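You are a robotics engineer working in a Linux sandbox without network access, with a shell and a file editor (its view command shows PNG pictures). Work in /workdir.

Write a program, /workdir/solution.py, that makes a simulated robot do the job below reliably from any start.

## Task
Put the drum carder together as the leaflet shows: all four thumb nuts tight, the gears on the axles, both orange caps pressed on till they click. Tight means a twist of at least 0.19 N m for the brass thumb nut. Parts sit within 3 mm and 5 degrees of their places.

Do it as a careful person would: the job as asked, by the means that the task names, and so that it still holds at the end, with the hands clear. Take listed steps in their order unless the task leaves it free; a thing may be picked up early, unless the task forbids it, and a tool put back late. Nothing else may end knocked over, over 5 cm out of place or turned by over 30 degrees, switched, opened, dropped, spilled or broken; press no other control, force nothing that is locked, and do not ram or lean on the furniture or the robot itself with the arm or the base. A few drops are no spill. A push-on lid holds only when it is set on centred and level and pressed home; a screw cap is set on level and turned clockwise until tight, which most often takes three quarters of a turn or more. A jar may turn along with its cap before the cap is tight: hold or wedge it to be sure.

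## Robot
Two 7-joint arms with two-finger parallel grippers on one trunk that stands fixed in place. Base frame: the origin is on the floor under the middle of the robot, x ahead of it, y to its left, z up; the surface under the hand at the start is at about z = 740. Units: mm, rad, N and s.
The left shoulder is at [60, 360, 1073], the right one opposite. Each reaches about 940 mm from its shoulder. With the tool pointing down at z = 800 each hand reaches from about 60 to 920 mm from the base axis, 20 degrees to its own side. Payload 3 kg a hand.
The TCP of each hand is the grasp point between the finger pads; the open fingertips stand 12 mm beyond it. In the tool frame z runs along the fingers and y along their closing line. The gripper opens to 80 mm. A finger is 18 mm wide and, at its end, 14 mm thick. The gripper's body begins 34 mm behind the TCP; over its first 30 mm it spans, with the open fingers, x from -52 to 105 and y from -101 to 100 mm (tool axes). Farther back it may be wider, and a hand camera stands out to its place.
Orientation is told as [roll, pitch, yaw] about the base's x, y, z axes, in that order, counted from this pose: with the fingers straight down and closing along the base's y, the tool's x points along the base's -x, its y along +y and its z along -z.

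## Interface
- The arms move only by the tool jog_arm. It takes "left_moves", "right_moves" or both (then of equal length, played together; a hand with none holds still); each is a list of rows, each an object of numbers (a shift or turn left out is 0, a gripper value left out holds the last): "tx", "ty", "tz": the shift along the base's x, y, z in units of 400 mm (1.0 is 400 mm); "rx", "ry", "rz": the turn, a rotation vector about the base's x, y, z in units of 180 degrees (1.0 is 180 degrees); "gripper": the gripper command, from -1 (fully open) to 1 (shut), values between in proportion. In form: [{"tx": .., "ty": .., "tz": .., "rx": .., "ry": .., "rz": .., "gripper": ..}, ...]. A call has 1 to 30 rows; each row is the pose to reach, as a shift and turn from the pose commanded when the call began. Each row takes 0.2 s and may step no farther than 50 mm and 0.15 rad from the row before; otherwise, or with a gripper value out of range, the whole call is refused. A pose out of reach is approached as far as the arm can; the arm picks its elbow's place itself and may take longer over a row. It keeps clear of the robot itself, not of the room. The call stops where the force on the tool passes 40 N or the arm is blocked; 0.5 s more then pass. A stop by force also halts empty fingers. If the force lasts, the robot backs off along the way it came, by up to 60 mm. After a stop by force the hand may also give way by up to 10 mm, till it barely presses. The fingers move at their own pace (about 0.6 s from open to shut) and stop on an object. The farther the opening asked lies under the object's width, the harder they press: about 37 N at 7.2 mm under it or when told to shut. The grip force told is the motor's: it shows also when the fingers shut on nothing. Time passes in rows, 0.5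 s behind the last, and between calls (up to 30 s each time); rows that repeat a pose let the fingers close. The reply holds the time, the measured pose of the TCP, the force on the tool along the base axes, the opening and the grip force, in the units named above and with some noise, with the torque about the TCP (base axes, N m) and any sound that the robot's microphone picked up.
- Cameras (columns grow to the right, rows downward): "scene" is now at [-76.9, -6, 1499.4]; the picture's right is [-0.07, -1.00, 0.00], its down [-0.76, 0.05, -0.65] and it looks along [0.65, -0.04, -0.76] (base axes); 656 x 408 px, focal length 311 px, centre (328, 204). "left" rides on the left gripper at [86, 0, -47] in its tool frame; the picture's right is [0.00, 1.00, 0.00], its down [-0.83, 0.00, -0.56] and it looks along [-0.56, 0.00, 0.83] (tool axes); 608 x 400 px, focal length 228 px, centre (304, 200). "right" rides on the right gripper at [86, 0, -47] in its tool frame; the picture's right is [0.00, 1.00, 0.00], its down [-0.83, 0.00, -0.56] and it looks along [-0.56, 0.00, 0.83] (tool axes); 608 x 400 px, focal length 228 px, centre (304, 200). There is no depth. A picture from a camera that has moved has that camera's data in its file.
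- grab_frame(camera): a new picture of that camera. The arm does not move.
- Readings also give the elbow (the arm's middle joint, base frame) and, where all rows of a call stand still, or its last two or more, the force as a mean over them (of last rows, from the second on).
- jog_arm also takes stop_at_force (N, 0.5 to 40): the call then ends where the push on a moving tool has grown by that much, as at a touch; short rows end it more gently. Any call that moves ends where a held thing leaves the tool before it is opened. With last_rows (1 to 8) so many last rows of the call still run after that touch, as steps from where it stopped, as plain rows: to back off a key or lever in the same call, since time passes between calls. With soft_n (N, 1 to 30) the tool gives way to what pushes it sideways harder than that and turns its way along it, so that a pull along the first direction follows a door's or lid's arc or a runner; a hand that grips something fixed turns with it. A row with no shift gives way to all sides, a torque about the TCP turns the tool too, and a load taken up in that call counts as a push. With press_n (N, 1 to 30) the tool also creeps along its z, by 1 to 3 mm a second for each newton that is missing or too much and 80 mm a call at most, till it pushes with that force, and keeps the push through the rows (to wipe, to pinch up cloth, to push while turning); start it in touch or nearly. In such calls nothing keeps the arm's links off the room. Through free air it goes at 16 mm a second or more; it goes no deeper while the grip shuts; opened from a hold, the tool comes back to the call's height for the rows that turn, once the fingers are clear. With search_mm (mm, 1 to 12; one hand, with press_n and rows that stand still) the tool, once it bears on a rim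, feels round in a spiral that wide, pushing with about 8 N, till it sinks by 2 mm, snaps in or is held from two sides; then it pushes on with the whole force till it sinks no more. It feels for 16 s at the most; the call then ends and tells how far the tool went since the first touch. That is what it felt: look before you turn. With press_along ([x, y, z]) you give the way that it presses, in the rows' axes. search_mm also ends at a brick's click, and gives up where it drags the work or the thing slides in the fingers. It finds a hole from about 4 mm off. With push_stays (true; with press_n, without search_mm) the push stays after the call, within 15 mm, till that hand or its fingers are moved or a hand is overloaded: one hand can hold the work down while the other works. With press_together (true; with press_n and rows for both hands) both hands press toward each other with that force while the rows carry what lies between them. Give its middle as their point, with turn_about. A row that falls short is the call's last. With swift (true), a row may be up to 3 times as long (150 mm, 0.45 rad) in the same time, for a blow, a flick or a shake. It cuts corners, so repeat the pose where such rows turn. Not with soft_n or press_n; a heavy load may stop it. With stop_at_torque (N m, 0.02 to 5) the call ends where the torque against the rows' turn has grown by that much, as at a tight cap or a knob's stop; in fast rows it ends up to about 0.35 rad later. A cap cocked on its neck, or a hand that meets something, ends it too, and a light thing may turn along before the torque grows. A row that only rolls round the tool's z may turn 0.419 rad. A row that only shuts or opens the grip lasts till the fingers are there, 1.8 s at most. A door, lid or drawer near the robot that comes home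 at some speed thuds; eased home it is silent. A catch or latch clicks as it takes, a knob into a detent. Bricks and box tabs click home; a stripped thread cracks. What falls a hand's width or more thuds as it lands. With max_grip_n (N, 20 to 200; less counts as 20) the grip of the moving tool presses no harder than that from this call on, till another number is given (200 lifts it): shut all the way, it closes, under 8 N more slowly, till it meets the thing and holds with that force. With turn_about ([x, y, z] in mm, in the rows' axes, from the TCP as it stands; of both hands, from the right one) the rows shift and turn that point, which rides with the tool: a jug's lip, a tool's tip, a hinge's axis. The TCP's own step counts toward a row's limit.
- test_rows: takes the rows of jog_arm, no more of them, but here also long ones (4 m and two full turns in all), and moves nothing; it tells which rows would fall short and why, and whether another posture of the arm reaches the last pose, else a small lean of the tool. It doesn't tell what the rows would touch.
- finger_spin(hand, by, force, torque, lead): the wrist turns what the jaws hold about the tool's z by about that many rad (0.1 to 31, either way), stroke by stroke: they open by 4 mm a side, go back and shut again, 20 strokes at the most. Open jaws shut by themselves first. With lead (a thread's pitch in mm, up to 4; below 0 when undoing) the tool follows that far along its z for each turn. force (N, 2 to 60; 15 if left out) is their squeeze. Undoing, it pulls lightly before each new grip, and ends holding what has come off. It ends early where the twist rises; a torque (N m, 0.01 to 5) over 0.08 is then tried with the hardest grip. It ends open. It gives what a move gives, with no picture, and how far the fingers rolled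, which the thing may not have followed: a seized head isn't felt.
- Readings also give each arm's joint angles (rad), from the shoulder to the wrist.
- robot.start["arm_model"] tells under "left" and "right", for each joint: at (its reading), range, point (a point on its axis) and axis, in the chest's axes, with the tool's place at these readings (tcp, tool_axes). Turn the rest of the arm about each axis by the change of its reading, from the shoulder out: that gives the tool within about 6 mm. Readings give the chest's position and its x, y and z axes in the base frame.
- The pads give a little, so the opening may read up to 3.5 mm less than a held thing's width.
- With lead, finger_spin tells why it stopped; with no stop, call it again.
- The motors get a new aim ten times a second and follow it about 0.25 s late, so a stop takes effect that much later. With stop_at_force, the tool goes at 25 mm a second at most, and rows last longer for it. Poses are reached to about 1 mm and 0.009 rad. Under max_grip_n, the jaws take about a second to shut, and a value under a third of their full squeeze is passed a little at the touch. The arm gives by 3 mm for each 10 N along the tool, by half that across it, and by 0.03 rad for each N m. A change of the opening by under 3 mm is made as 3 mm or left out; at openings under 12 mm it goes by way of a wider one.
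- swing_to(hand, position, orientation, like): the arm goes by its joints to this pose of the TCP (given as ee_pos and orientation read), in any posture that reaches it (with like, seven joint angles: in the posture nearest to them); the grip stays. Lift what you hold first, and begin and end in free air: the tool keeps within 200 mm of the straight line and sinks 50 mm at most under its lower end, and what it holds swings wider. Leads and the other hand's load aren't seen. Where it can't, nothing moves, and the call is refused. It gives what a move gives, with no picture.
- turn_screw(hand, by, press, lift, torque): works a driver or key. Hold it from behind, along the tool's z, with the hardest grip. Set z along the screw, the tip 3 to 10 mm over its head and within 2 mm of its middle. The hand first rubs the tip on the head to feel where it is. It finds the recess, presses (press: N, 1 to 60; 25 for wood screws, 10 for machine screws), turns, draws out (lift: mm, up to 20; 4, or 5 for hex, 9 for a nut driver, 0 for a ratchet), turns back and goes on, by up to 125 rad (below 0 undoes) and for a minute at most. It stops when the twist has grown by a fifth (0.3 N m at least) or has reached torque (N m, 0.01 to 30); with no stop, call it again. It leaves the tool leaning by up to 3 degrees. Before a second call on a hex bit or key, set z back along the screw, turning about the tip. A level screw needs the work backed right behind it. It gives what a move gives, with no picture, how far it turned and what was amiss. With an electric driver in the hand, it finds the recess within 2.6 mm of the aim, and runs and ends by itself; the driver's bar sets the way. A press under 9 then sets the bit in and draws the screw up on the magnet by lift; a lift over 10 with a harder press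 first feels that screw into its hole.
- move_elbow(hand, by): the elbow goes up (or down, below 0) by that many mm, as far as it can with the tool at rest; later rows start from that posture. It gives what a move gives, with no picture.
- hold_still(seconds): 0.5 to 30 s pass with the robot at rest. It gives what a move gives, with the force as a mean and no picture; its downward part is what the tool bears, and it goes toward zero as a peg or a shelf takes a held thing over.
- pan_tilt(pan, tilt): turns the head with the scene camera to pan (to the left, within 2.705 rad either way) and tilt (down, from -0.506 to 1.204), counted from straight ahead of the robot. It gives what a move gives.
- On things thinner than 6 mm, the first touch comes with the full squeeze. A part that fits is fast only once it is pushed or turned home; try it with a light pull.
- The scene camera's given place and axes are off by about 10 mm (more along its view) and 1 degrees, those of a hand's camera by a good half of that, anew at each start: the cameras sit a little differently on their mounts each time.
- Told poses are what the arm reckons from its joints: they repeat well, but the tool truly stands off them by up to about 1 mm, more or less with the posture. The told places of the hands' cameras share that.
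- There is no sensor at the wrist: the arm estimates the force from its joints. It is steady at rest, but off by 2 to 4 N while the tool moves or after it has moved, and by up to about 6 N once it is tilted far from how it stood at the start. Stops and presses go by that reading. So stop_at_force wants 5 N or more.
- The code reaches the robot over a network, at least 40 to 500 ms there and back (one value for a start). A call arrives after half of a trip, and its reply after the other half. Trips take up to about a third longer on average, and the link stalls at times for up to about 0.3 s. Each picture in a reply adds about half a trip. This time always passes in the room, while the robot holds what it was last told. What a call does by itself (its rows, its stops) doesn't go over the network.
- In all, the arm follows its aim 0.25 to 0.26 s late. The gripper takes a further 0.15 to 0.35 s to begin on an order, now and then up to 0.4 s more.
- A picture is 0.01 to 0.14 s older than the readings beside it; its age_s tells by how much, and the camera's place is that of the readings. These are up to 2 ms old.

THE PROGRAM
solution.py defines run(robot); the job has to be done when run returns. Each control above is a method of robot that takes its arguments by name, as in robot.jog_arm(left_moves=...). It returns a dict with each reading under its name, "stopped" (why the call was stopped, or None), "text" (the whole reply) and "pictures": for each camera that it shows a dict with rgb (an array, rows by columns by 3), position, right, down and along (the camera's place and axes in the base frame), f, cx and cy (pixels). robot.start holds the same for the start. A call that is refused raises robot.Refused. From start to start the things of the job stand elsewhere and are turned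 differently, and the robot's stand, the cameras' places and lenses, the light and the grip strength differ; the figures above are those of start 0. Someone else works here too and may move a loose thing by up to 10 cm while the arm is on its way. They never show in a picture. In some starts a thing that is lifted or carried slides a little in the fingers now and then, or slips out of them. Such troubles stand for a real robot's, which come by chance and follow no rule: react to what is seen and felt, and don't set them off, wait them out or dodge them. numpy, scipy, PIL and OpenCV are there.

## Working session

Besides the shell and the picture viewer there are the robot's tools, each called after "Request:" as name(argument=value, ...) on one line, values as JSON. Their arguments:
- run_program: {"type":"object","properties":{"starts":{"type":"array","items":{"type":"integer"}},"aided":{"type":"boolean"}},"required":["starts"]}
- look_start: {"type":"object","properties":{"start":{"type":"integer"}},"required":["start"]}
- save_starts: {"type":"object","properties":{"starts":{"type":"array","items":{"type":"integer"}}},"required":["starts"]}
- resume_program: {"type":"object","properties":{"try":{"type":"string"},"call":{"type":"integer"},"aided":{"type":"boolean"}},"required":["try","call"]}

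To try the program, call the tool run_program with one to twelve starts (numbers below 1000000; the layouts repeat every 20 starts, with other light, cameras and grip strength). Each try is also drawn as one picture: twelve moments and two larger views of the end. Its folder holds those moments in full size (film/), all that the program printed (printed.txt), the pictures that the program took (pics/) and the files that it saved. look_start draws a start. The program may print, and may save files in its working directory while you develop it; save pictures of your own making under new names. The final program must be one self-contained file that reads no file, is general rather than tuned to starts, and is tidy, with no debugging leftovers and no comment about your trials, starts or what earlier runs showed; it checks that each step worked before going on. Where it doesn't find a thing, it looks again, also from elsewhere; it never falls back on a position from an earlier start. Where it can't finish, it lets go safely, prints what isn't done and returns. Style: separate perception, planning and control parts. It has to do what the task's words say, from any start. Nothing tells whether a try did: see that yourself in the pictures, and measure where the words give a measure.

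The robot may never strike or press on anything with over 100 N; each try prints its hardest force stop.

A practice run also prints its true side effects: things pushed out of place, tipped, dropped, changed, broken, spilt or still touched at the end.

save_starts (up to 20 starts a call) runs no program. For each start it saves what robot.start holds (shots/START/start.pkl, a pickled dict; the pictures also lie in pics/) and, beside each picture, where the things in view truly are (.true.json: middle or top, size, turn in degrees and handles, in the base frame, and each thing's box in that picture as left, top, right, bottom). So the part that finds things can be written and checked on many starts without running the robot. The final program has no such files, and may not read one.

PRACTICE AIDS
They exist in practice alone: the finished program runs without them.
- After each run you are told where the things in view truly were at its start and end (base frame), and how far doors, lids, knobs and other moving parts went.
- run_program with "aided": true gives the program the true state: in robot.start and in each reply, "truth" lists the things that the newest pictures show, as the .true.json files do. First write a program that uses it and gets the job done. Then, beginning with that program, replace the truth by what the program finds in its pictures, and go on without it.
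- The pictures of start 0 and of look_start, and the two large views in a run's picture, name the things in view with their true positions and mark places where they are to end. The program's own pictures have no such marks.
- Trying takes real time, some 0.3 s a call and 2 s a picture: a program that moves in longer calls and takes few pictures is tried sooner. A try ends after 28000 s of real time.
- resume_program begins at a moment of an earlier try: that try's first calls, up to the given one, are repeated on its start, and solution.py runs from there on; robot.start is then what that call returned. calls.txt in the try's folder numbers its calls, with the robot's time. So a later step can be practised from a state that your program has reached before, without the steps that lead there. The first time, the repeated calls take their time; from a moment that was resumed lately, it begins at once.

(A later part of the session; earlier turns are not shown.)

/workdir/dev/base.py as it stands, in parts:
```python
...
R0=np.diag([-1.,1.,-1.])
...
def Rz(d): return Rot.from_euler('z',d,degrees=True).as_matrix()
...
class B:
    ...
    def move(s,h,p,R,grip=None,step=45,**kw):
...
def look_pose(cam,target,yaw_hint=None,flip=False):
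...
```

View /workdir/pics/a.png

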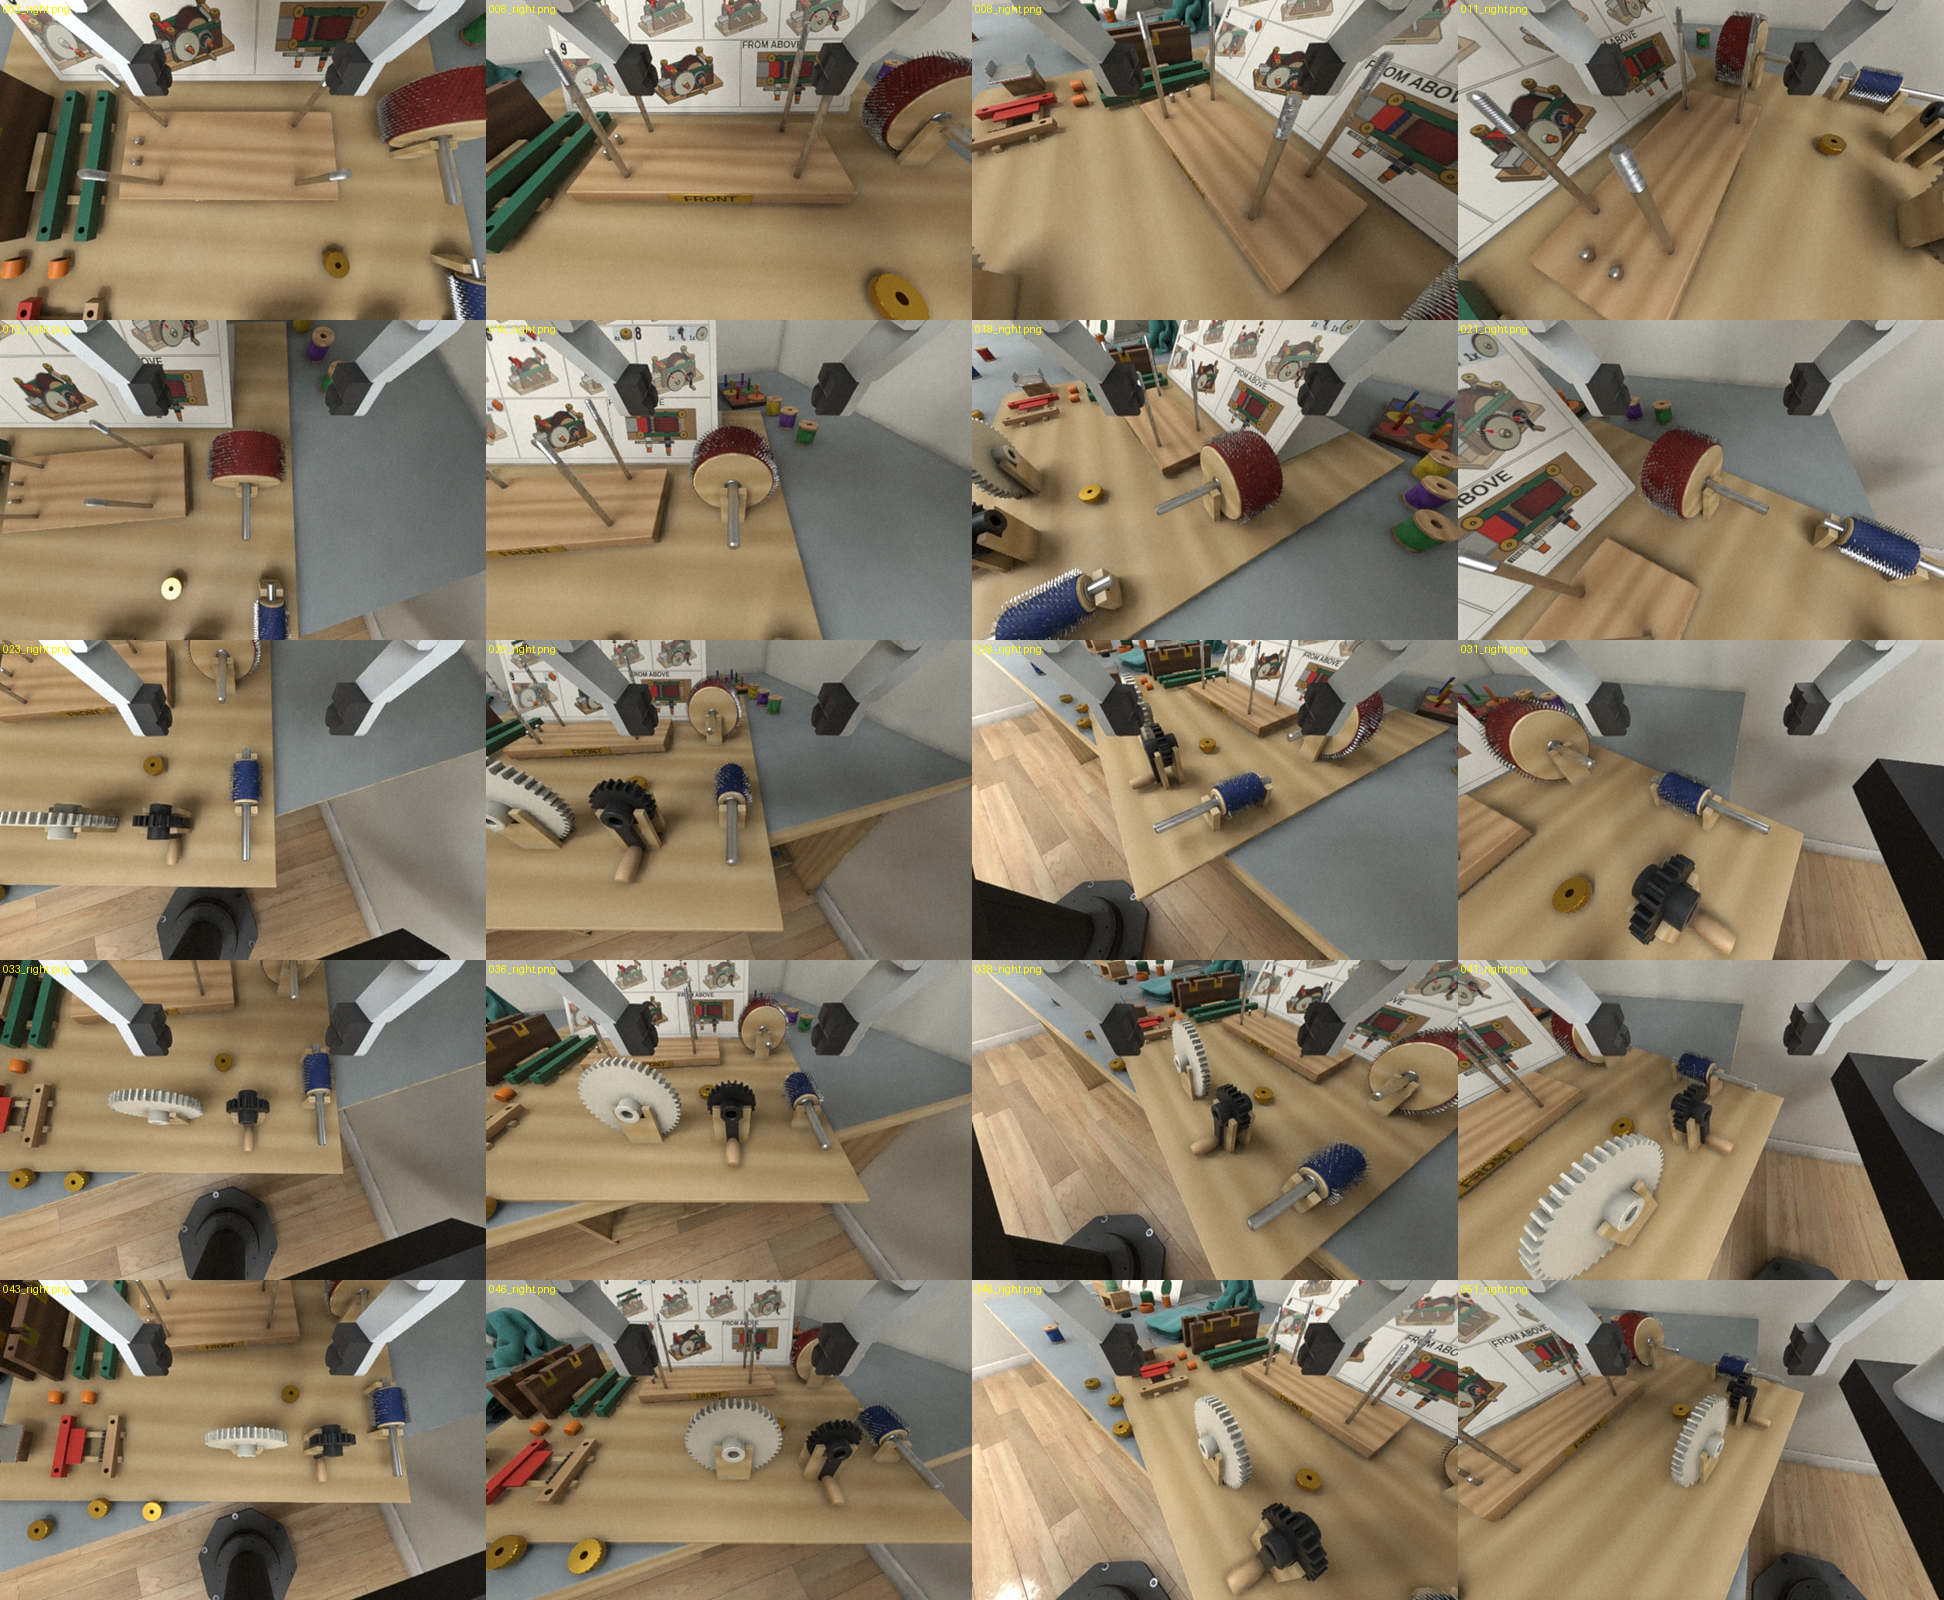

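View /workdir/pics/b.png

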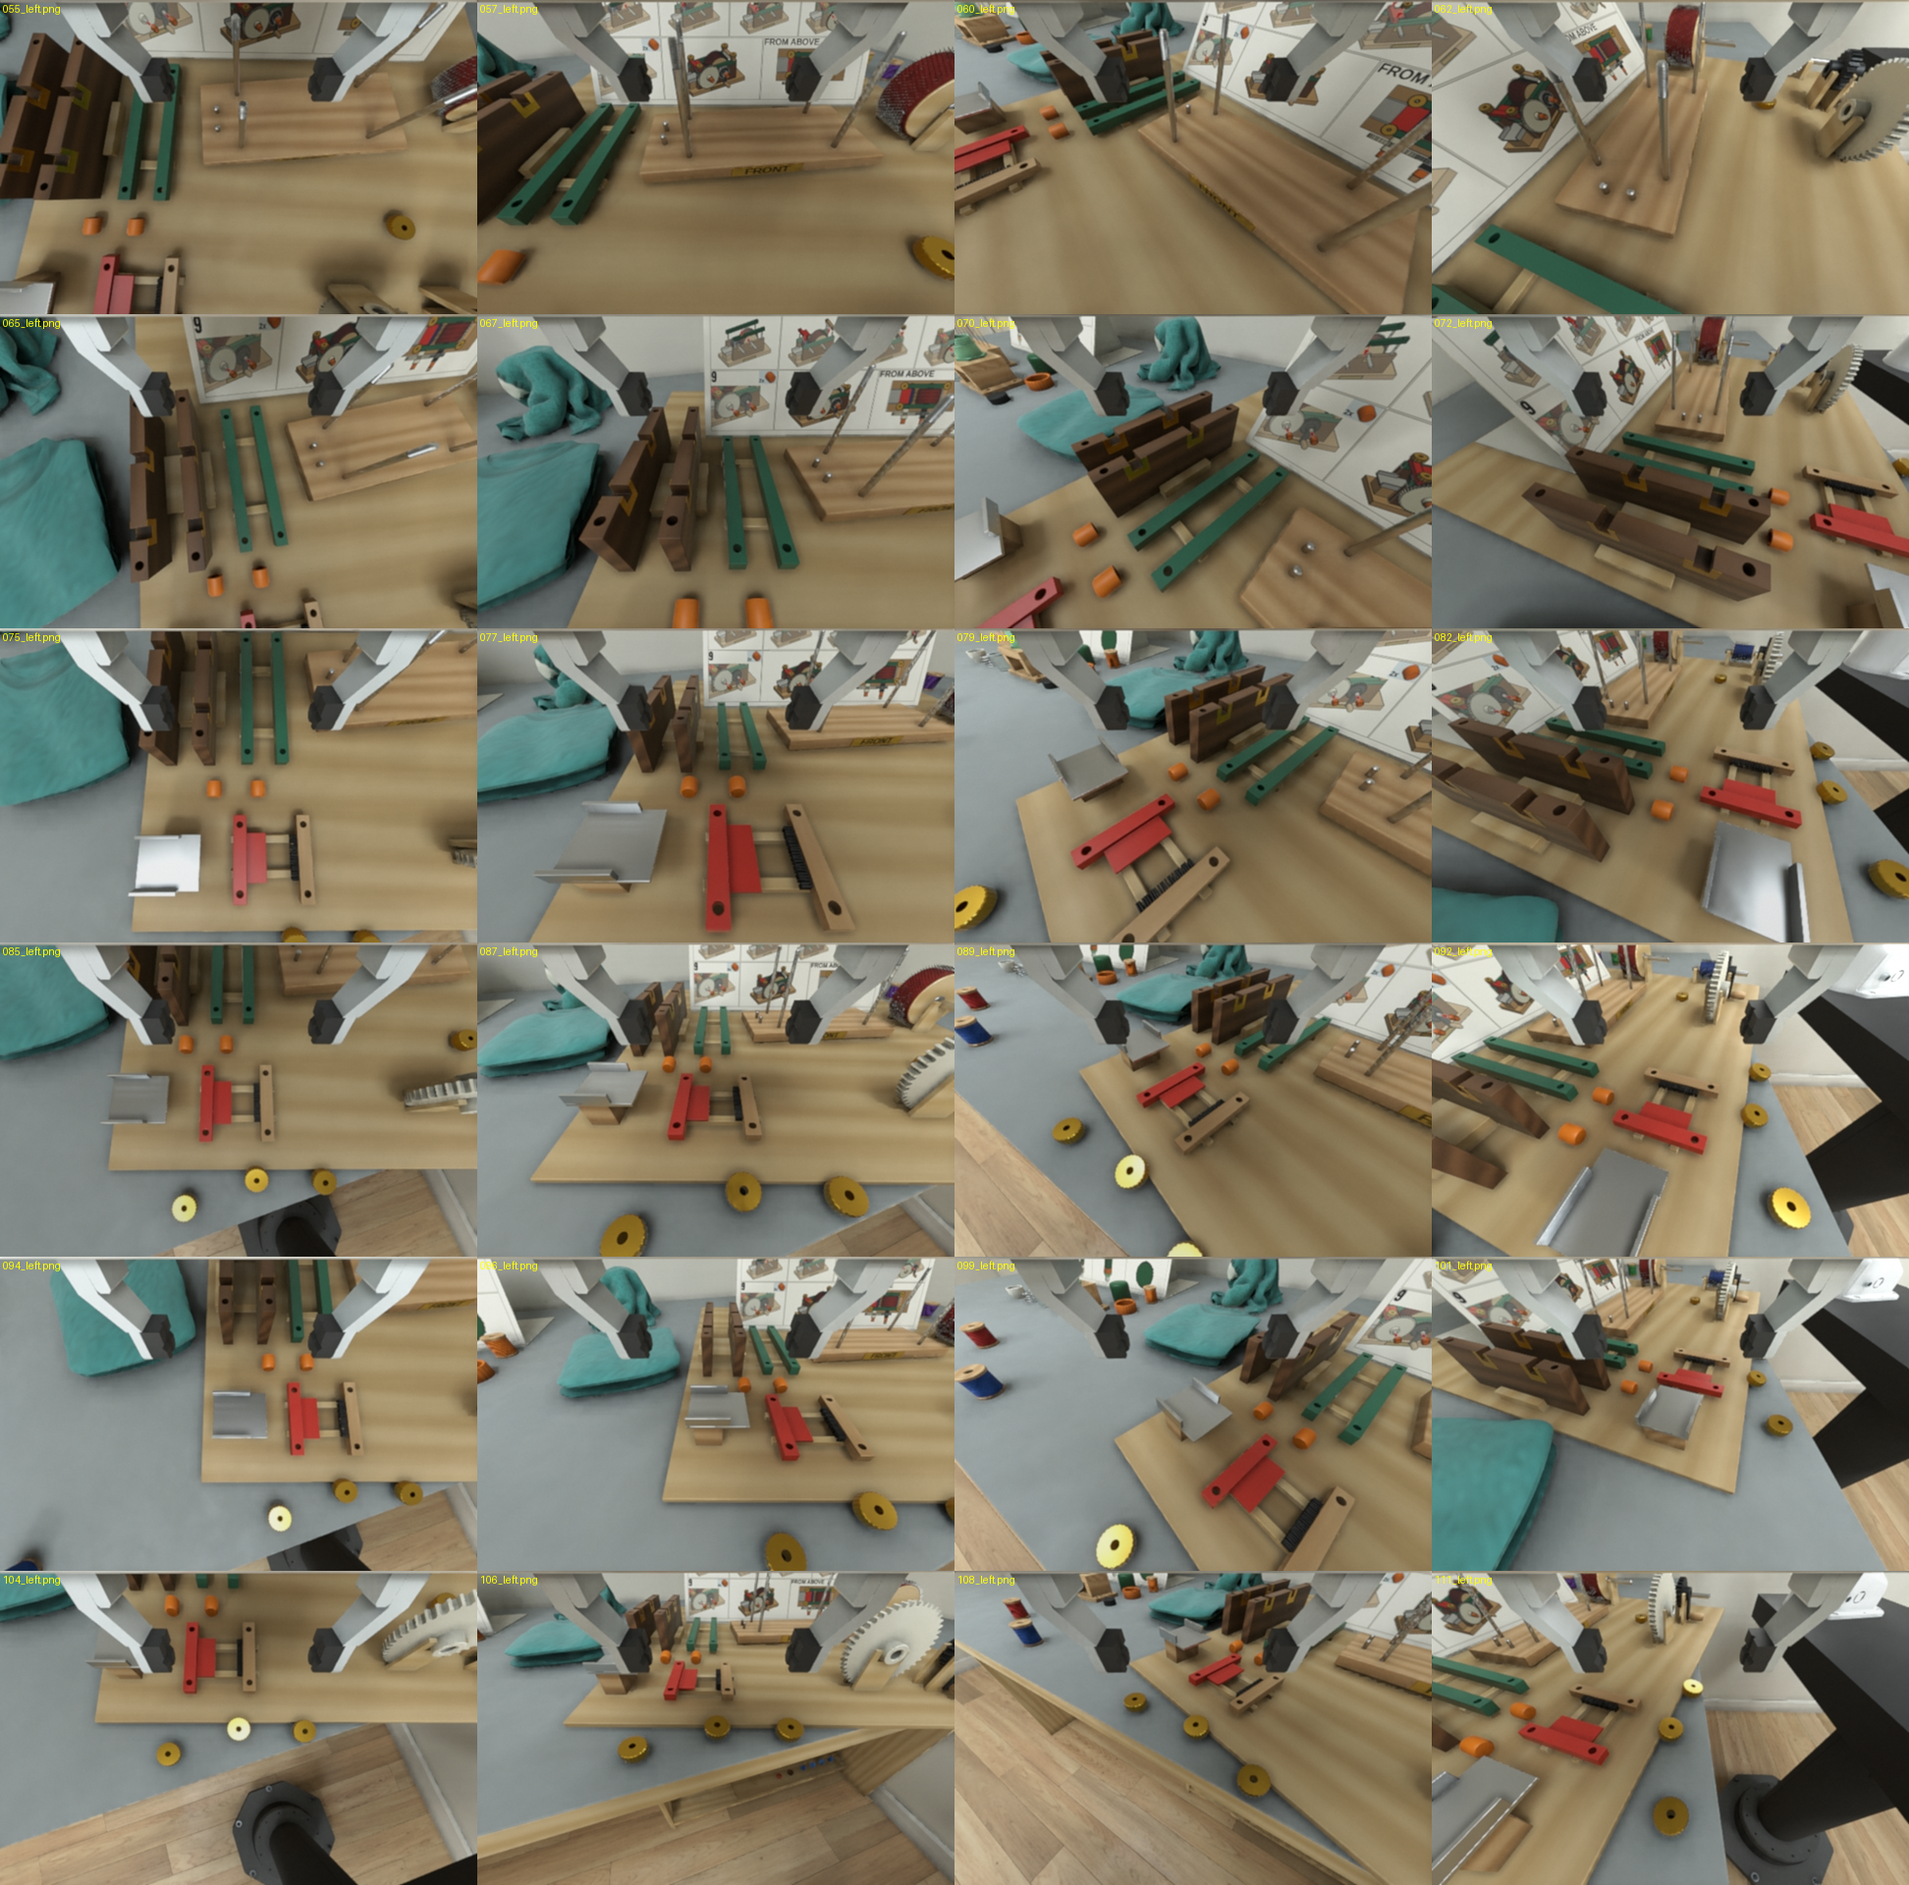

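```bash
cd /workdir; cat runs/005_start0/pics/004_right.json; echo; cat runs/005_start0/pics/055_left.json; echo; cat > dev/off.py <<'EOF'
import json,glob,cv2,numpy as np,os,pickle
from scipy.spatial.transform import Rotation as Rot
from scipy.optimize import least_squares
def load(f):
    d=json.load(open(f[:-4]+'.json')); d['rgb']=cv2.imread(f)[:,:,::-1].copy()
    R=np.array([d['right'],d['down'],d['along']]).T; u,s,vt=np.linalg.svd(R); d['R']=u@vt; d['p']=np.array(d['position'],float)
    d['name']=os.path.basename(f)[:-4]; d['cam']=d['name'].split('_')[1]
    return d
def corr(v,he):
    return v['p']+v['R']@he[:3], v['R']@Rot.from_rotvec(he[3:6]).as_matrix()
def proj(v,he,X):
    p,R=corr(v,he); c=(np.asarray(X,float)-p)@R
    xy=c[...,:2]/c[...,2:]
    if len(he)>6:
        xy=xy*(1+he[6]+he[7]*(xy**2).sum(-1,keepdims=True))
    return xy*v['f']+[v['cx'],v['cy']]
def ray(v,he,uv):
    p,R=corr(v,he); xy=(np.asarray(uv,float)-[v['cx'],v['cy']])/v['f']
    if len(he)>6:
        x0=xy
        for _ in range(5): xy=x0/(1+he[6]+he[7]*(xy**2).sum(-1,keepdims=True))
    d=np.concatenate([xy,np.ones(xy.shape[:-1]+(1,))],-1)@R.T
    return p,d/np.linalg.norm(d,axis=-1,keepdims=True)
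EOF
cat > dev/cal0.py <<'EOF'
import sys; sys.path.insert(0,'dev')
from off import *
run=sys.argv[1]
V=[load(f) for f in sorted(glob.glob(run+'/pics/*.png')) if 'scene' not in f]
sift=cv2.SIFT_create(contrastThreshold=0.02,enable_precise_upscale=True)
for v in V:
    g=cv2.cvtColor(v['rgb'],cv2.COLOR_RGB2GRAY)
    m=np.full(g.shape,255,np.uint8); m[270:,:230]=0; m[270:,380:]=0
    k,v['d']=sift.detectAndCompute(g,m); v['k']=np.array([q.pt for q in k])+0.5
bf=cv2.BFMatcher()
res={}
for cam in ('right','left'):
    W=[v for v in V if v['cam']==cam]
    M=[]
    for i in range(len(W)):
        for j in range(i):
            a,b=W[i],W[j]
            if np.linalg.norm(a['p']-b['p'])<30: continue
            mm=[m for m,n in bf.knnMatch(a['d'],b['d'],k=2) if m.distance<0.7*n.distance]
            if len(mm)<5: continue
            M.append((a,b,a['k'][[m.queryIdx for m in mm]],b['k'][[m.trainIdx for m in mm]]))
    def r(he,M):
        out=[]
        for a,b,ka,kb in M:
            pa,da=ray(a,he,ka); pb,db=ray(b,he,kb); t=pb-pa; t/=np.linalg.norm(t)
            na=np.cross(t,da); nb=np.cross(t,db)
            e=(na*db).sum(1)/np.sqrt((na**2).sum(1)+(nb**2).sum(1))*a['f']
            out.append(e)
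        return out
    for n in (6,8):
        he=np.zeros(n)
        for th in (8,3,1.5):
            e=r(he,M); M2=[(a,b,ka[abs(x)<th],kb[abs(x)<th]) for (a,b,ka,kb),x in zip(M,e)]
            s=least_squares(lambda h:np.concatenate(r(h,M2)),he,loss='soft_l1',f_scale=0.3,x_scale=[1,1,1,.005,.005,.005,.005,.005][:n]); he=s.x
        e=np.concatenate(r(he,M2)); cov=np.linalg.inv(s.jac.T@s.jac)*0.3**2
        print(cam,n,len(e),np.round(he,4),'med',np.median(abs(e)),np.round(np.sqrt(np.diag(cov)),4))
        res[cam,n]=he
pickle.dump(res,open(run+'/he.pkl','wb'))
EOF
python3 dev/cal0.py runs/005_start0
```

```text
{"position": [582.3, -55.2, 965.8], "right": [0.2894, 0.9572, 0.0025], "down": [0.9382, -0.2842, 0.1977], "along": [0.19, -0.0548, -0.9803], "f": 227.5, "cx": 304.0, "cy": 200.0, "age_s": 0.034}
right 6 1658 [ 1.7184e+00  1.1249e+00  5.3036e+00 -3.3000e-03  1.0000e-02  1.0000e-04] med 0.18442225585994093 [0.084  0.1152 0.126  0.0003 0.0002 0.0002]
right 8 1659 [ 1.6909e+00  1.0007e+00  4.9913e+00 -3.8000e-03  1.0100e-02  1.0000e-04
  1.1000e-03  4.0000e-04] med 0.18345406637758066 [0.0876 0.1273 0.1956 0.0004 0.0003 0.0002 0.0009 0.0005]
left 6 1748 [ 2.1546e+00  2.0450e-01 -6.7932e+00 -1.0200e-02 -2.6000e-03  4.1000e-03] med 0.17003921627671326 [0.0781 0.1044 0.1079 0.0003 0.0002 0.0002]
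left 8 1745 [ 2.1109e+00  1.8120e-01 -6.8816e+00 -1.0400e-02 -2.5000e-03  4.2000e-03
  1.6000e-03 -2.2000e-03] med 0.16617832447103248 [0.0847 0.1317 0.1953 0.0004 0.0003 0.0002 0.0011 0.0006]cat: runs/005_start0/pics/004_right.json: No such file or directory
```

```bash
cd /workdir; cat >> dev/off.py <<'EOF'
KR=Rot.from_euler('z',-108,degrees=True).as_matrix()
class Run:
    def __init__(s,run,O,he=None):
        s.dir=run; s.O=np.array(O,float); h=he or pickle.load(open(run+'/he.pkl','rb'))
        s.he={c:(h[c,6] if (c,6) in h else h.get(c)) for c in ('left','right')}; s.c={}
    def v(s,n):
        if n not in s.c: s.c[n]=load([f for f in glob.glob(f'{s.dir}/pics/{n:03d}_*.png') if 'scene' not in f][0])
        return s.c[n]
    def ids(s): return sorted({int(os.path.basename(f)[:3]) for f in glob.glob(f'{s.dir}/pics/*.png') if 'scene' not in f})
    def proj(s,n,X):
        v=s.v(n); return proj(v,s.he[v['cam']],np.asarray(X,float)@KR.T+s.O)
    def campos(s,n):
        v=s.v(n); return (corr(v,s.he[v['cam']])[0]-s.O)@KR
    def ray(s,n,uv):
        v=s.v(n); p,d=ray(v,s.he[v['cam']],uv); return (p-s.O)@KR,d@KR
    def ortho(s,n,axis,val,r1,r2,sc=4,grid=10):
        # axis: fixed axis; r1 horizontal range, r2 vertical range
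        a=np.arange(r1[0],r1[1],1/sc)+.5/sc; b=np.arange(r2[1],r2[0],-1/sc)-.5/sc
        A,B=np.meshgrid(a,b); C=np.full_like(A,val)
        X=np.stack({'z':(A,B,C),'v':(A,C,B),'u':(C,A,B)}[axis],-1)
        uv=(s.proj(n,X)-.5).astype(np.float32)
        im=cv2.remap(s.v(n)['rgb'],uv[...,0],uv[...,1],cv2.INTER_CUBIC)
        im=(255*(im/255.)**0.75).astype(np.uint8)
        o=im.copy()
        if grid:
            for x in np.arange(np.ceil(r1[0]/grid)*grid,r1[1],grid):
                c=int((x-r1[0])*sc); cv2.line(o,(c,0),(c,im.shape[0]),(0,255,255),1)
            for y in np.arange(np.ceil(r2[0]/grid)*grid,r2[1],grid):
                c=int((r2[1]-y)*sc); cv2.line(o,(0,c),(im.shape[1],c),(0,255,255),1)
            im=cv2.addWeighted(im,.75,o,.25,0)
            st=grid*(1 if grid*sc>35 else 2)
            for x in np.arange(np.ceil(r1[0]/st)*st,r1[1],st): cv2.putText(im,str(int(x)),(int((x-r1[0])*sc)+1,im.shape[0]-3),0,.36,(0,0,255),1)
            for y in np.arange(np.ceil(r2[0]/st)*st,r2[1],st): cv2.putText(im,str(int(y)),(1,int((r2[1]-y)*sc)-2),0,.36,(0,0,255),1)
        cv2.putText(im,f'{n} {axis}={val} cam {np.round(s.campos(n))}',(30,12),0,.4,(255,0,255),1)
        return im
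def sheet(ims,cols,out='pics/a.png'):
    h=max(i.shape[0] for i in ims); w=max(i.shape[1] for i in ims); rows=(len(ims)+cols-1)//cols
    S=np.zeros((rows*h,cols*w,3),np.uint8)
    for k,i in enumerate(ims): S[k//cols*h:k//cols*h+i.shape[0],k%cols*w:k%cols*w+i.shape[1]]=i
    cv2.imwrite(out,S[:,:,::-1])
EOF
cat > /tmp/a.py <<'EOF'
import sys; sys.path.insert(0,'dev')
from off import *
r=Run('runs/005_start0',[640,-160,0]); print(r.ids())
sheet([r.ortho(3,'z',759,(-150,130),(-70,80),3),r.ortho(6,'z',759,(-150,130),(-70,80),3),r.ortho(55,'z',759,(-150,130),(-70,80),3),r.ortho(11,'z',759,(-150,130),(-70,80),3)],2)
EOF
python3 /tmp/a.py
```

```text
[0, 3, 6, 8, 11, 13, 16, 18, 21, 23, 26, 28, 31, 33, 36, 38, 41, 43, 46, 48, 51, 55, 57, 60, 62, 65, 67, 70, 72, 75, 77, 79, 82, 85, 87, 89, 92, 94, 96, 99, 101, 104, 106, 108, 111]
```

View /workdir/pics/a.png

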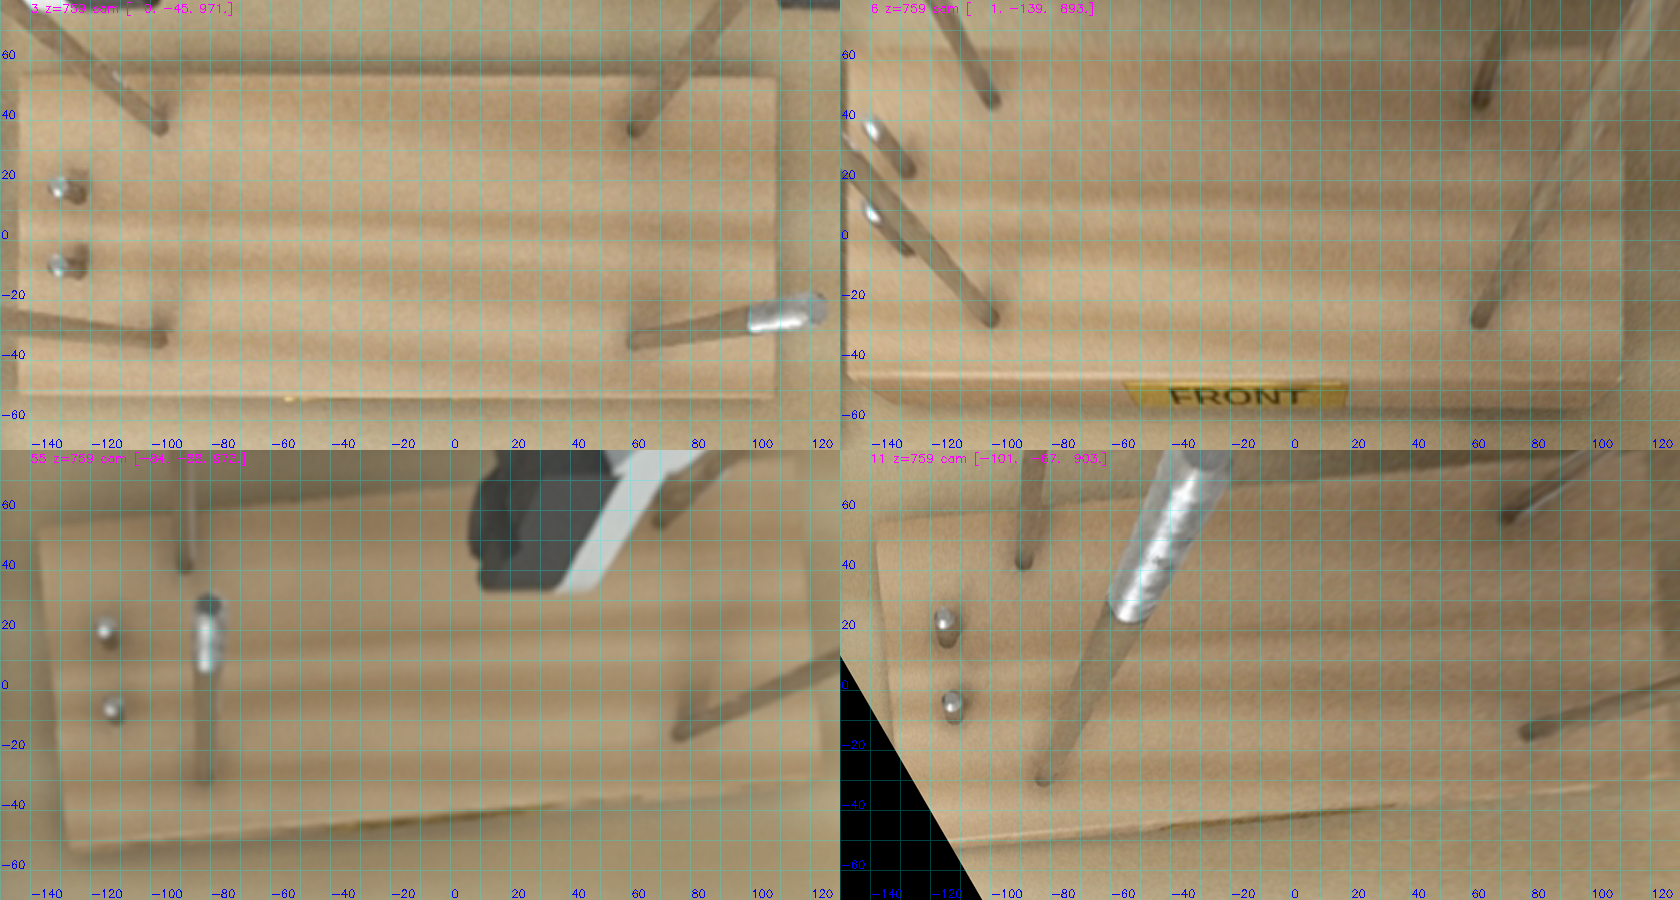

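```bash
cd /workdir; cat > /tmp/a.py <<'EOF'
import sys; sys.path.insert(0,'dev')
from off import *
r=Run('runs/005_start0',[640,-160,0])
sheet([r.ortho(65,'z',812,(-330,-230),(-110,90),4.5),r.ortho(65,'z',768,(-240,-140),(-110,90),4.5),r.ortho(75,'z',764,(-270,-135),(-260,-100),5.5)],3)
sheet([r.ortho(70,'u',-251,(-110,90),(735,825),4.5),r.ortho(72,'u',-311,(-110,90),(735,825),4.5),r.ortho(96,'v',-223,(-335,-245),(735,805),6),r.ortho(94,'z',785,(-335,-245),(-235,-165),6)],2,'pics/b.png')
EOF
python3 /tmp/a.py
```

```text
(no output)
```

View /workdir/pics/a.png

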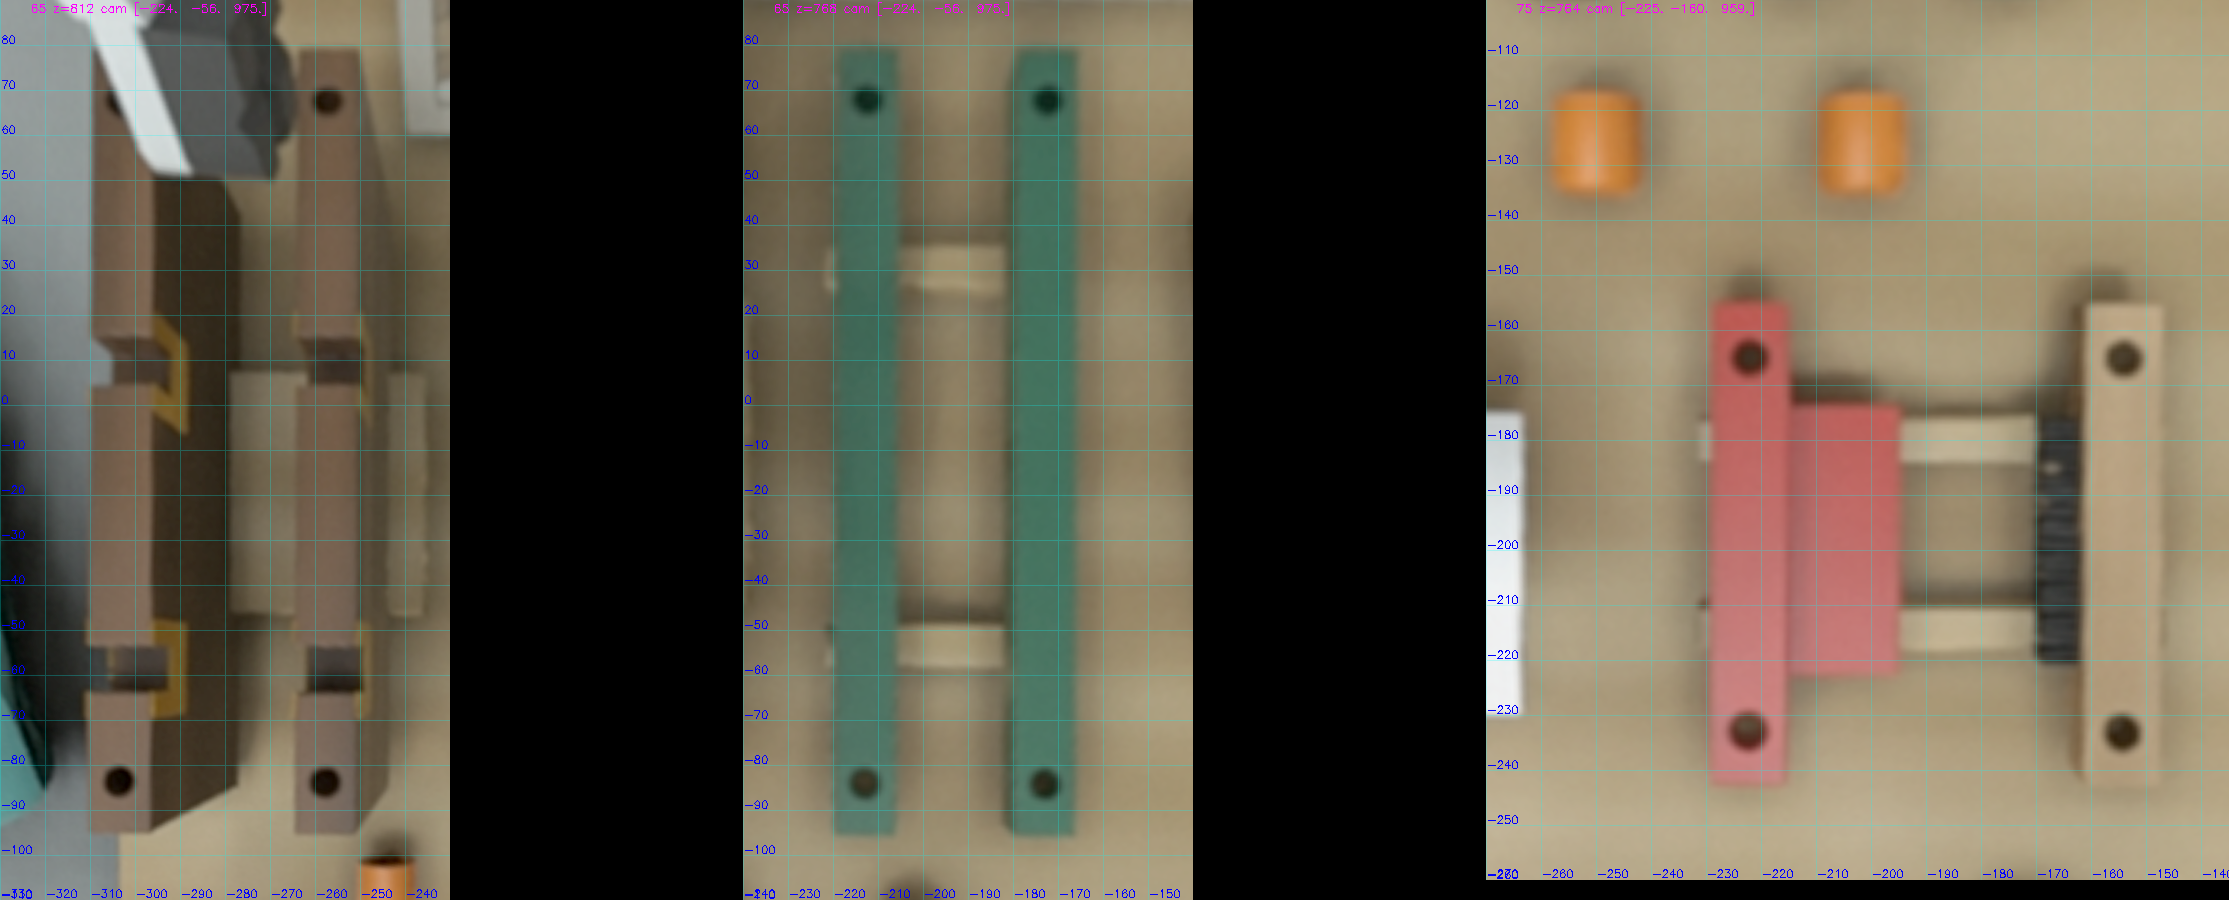

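View /workdir/pics/b.png

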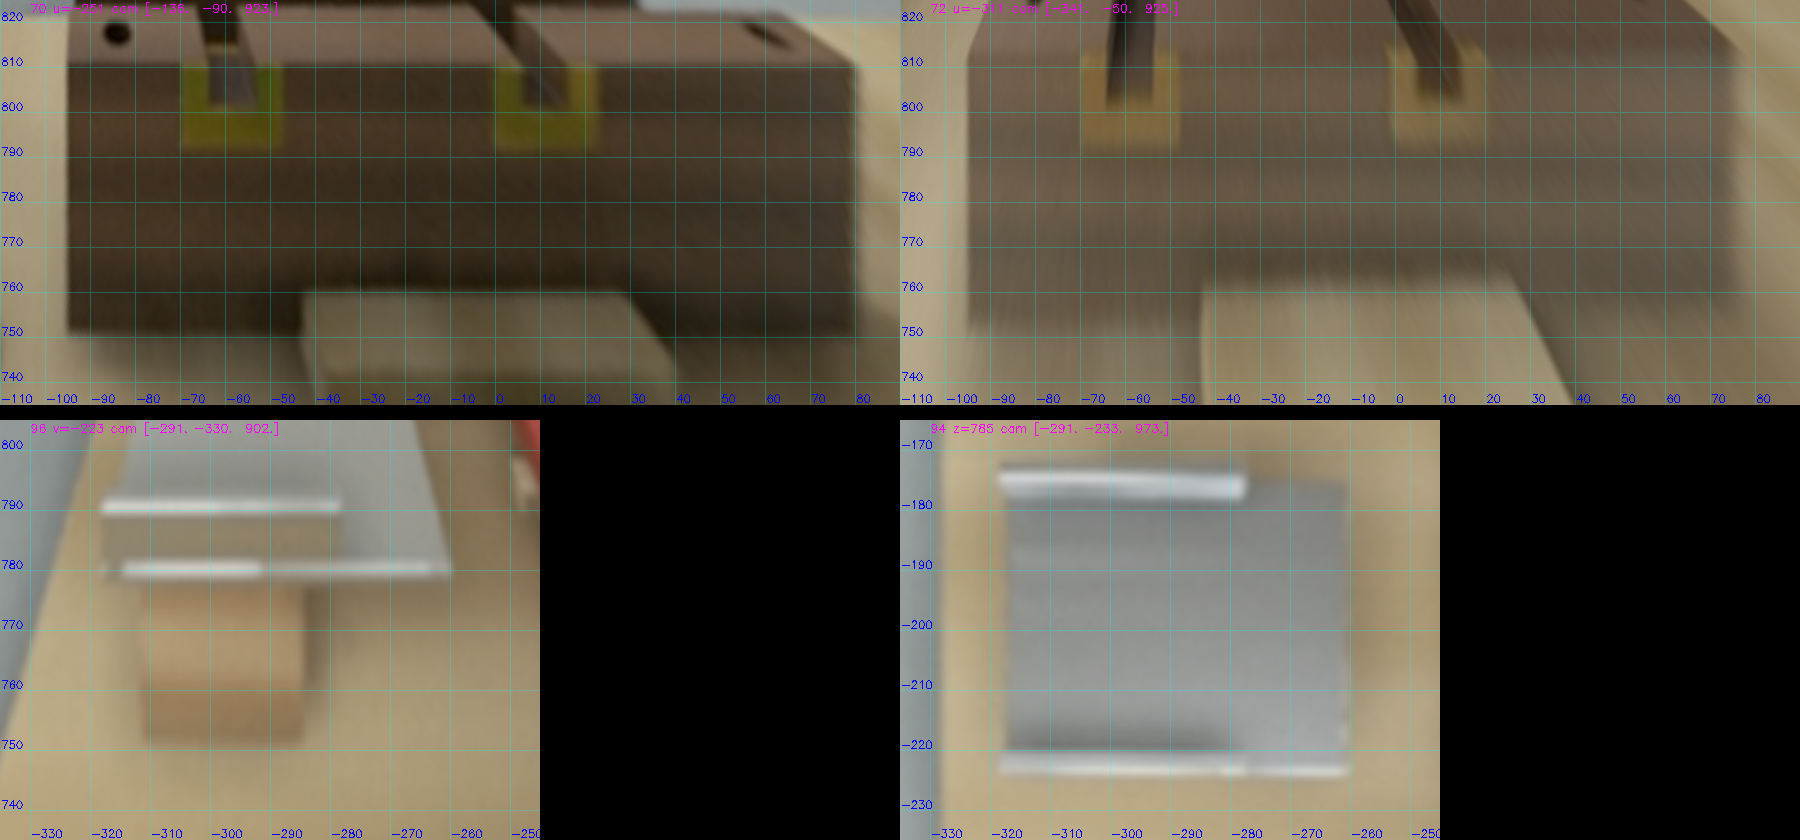

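```bash
cd /workdir; cat > /tmp/a.py <<'EOF'
import sys; sys.path.insert(0,'dev')
from off import *
r=Run('runs/005_start0',[640,-160,0])
sheet([r.ortho(13,'z',797,(140,250),(-70,90),4.5),r.ortho(23,'z',777,(190,260),(-250,-90),4.5),r.ortho(33,'z',800,(100,170),(-270,-170),7),
r.ortho(43,'z',799,(-20,90),(-230,-170),5),r.ortho(46,'v',-204,(-20,90),(740,855),5),r.ortho(36,'v',-204,(100,170),(740,830),7)],3)
EOF
python3 /tmp/a.py
```

```text
(no output)
```

View /workdir/pics/a.png

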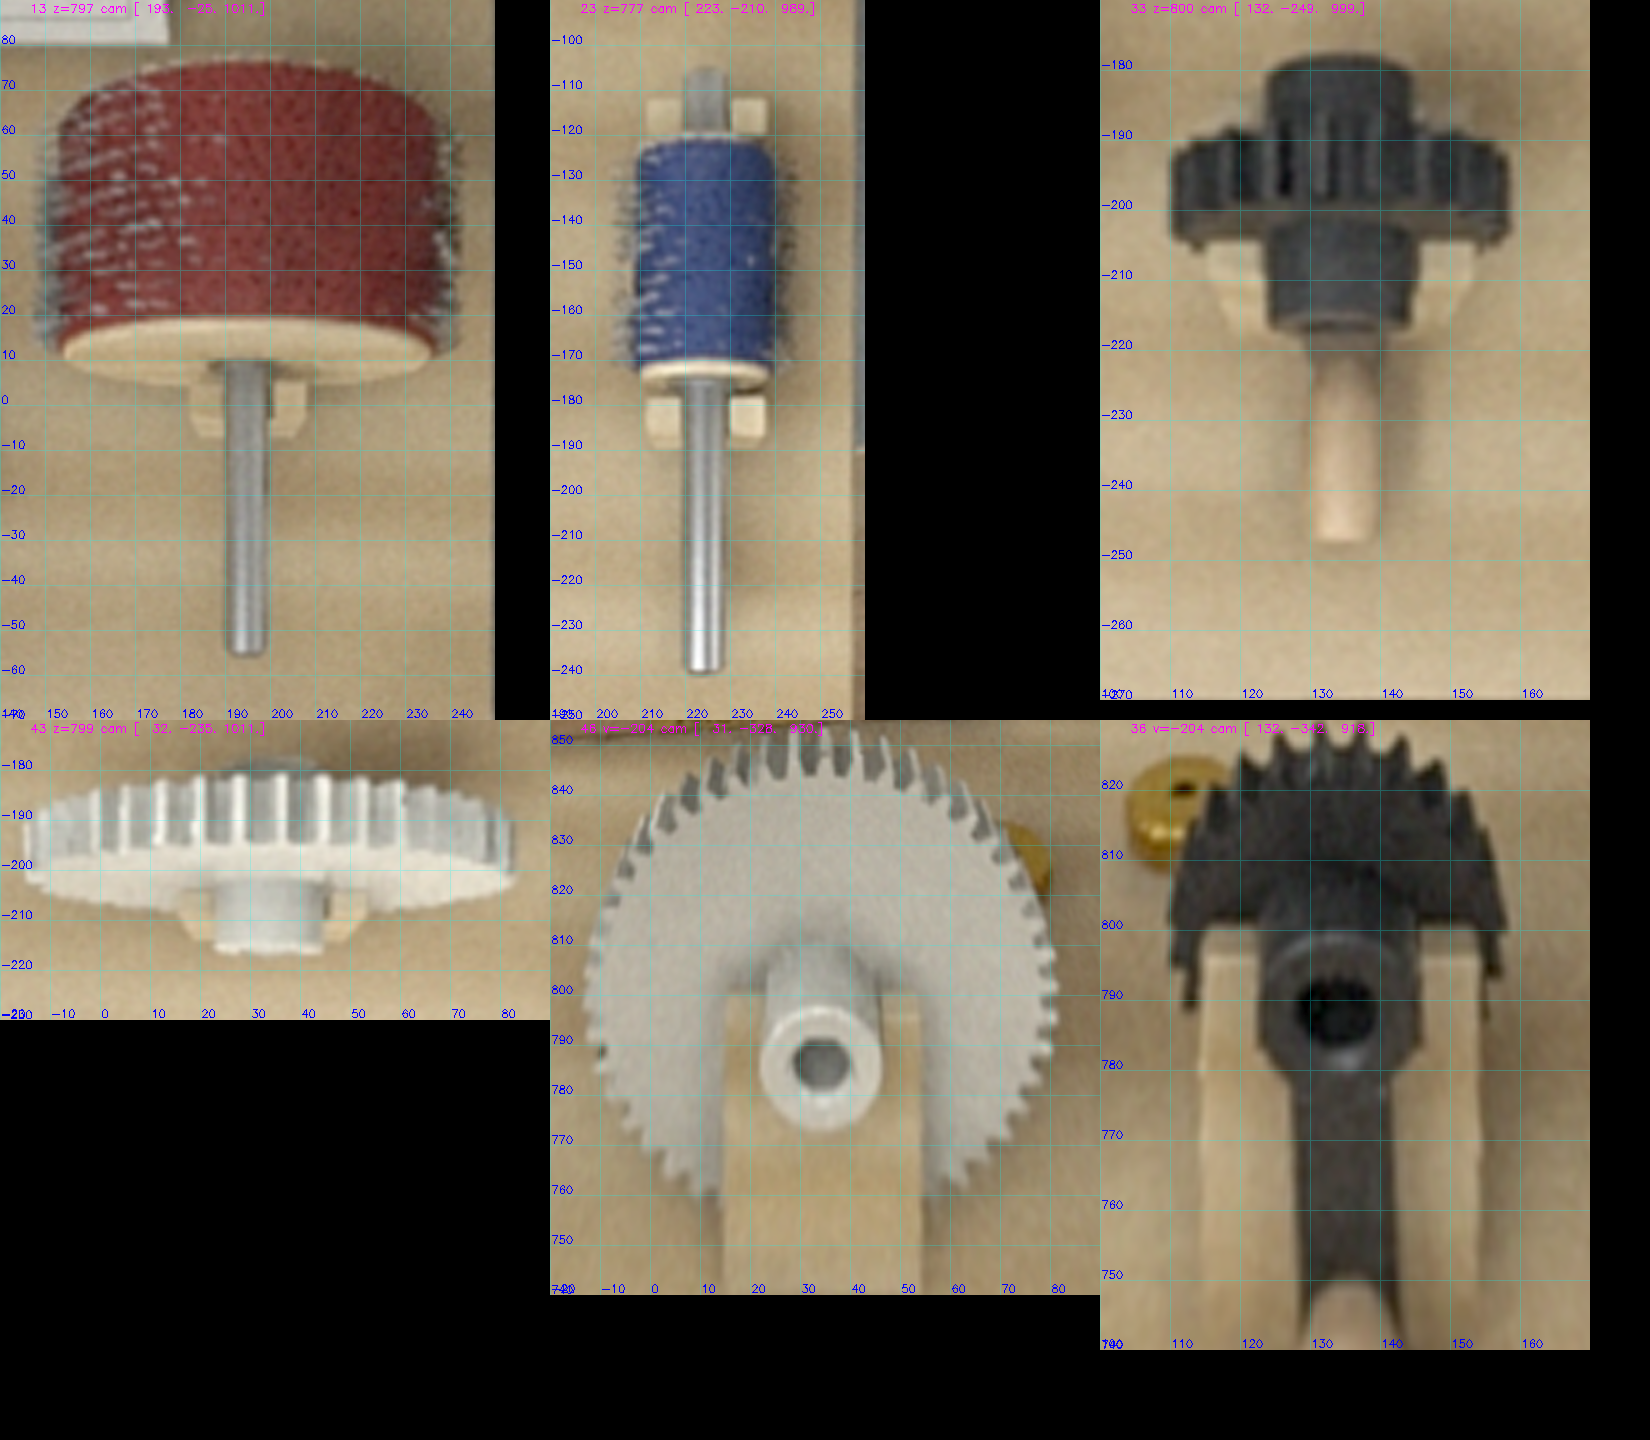

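```bash
cd /workdir; cat dev/base.py > solution.py; cat >> solution.py <<'EOF'
def run(robot):
    b=B(robot)
    b.move('left',[450,300,1080],R0)
    def shot(h,t,dist,az,el,yaw=None):
        t=np.array(t,float)
        a=Rz(az)@np.array([np.cos(np.radians(el)),0,-np.sin(np.radians(el))])
        p,R=look_pose(t-a*dist,t,yaw_hint=az)
        b.move(h,p,R); robot.grab_frame(camera=h)
    t=(648,-140,840)
    shot('right',t,170,-18,75)
    shot('right',t,170,-18,45)
    shot('right',t,220,-18,20)
    shot('right',t,180,32,45)
    shot('right',t,200,72,45)
    shot('right',t,180,-68,45)
    shot('right',(640,-65,855),150,-18,30)
    shot('right',(600,-200,855),150,-18,30)
    b.move('right',[450,-250,1080],R0)
    # the other gripper
    b.move('left',[500,120,1020],R0)
    for yaw in (0,-60,-90,-150):
        b.move('left',[500,120,1020],Rz(yaw)@R0)
        shot('right',(500,120,1060),290,90,0)
    b.move('left',[500,120,1020],Rz(-90)@R0,grip=1)
    robot.hold_still(seconds=1); robot.grab_frame(camera='right'); robot.grab_frame(camera='left')
    for g in (0.5,0,-0.5):
        r=b.move('left',[500,120,1020],Rz(-90)@R0,grip=g); r=robot.hold_still(seconds=1); print(g,r['left_width']); robot.grab_frame(camera='left')
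    print(r['text'])
    print(robot.test_rows(left_moves=[{'tx':0.2},{'tx':1.5}]))
EOF
```

```text
(no output)
```

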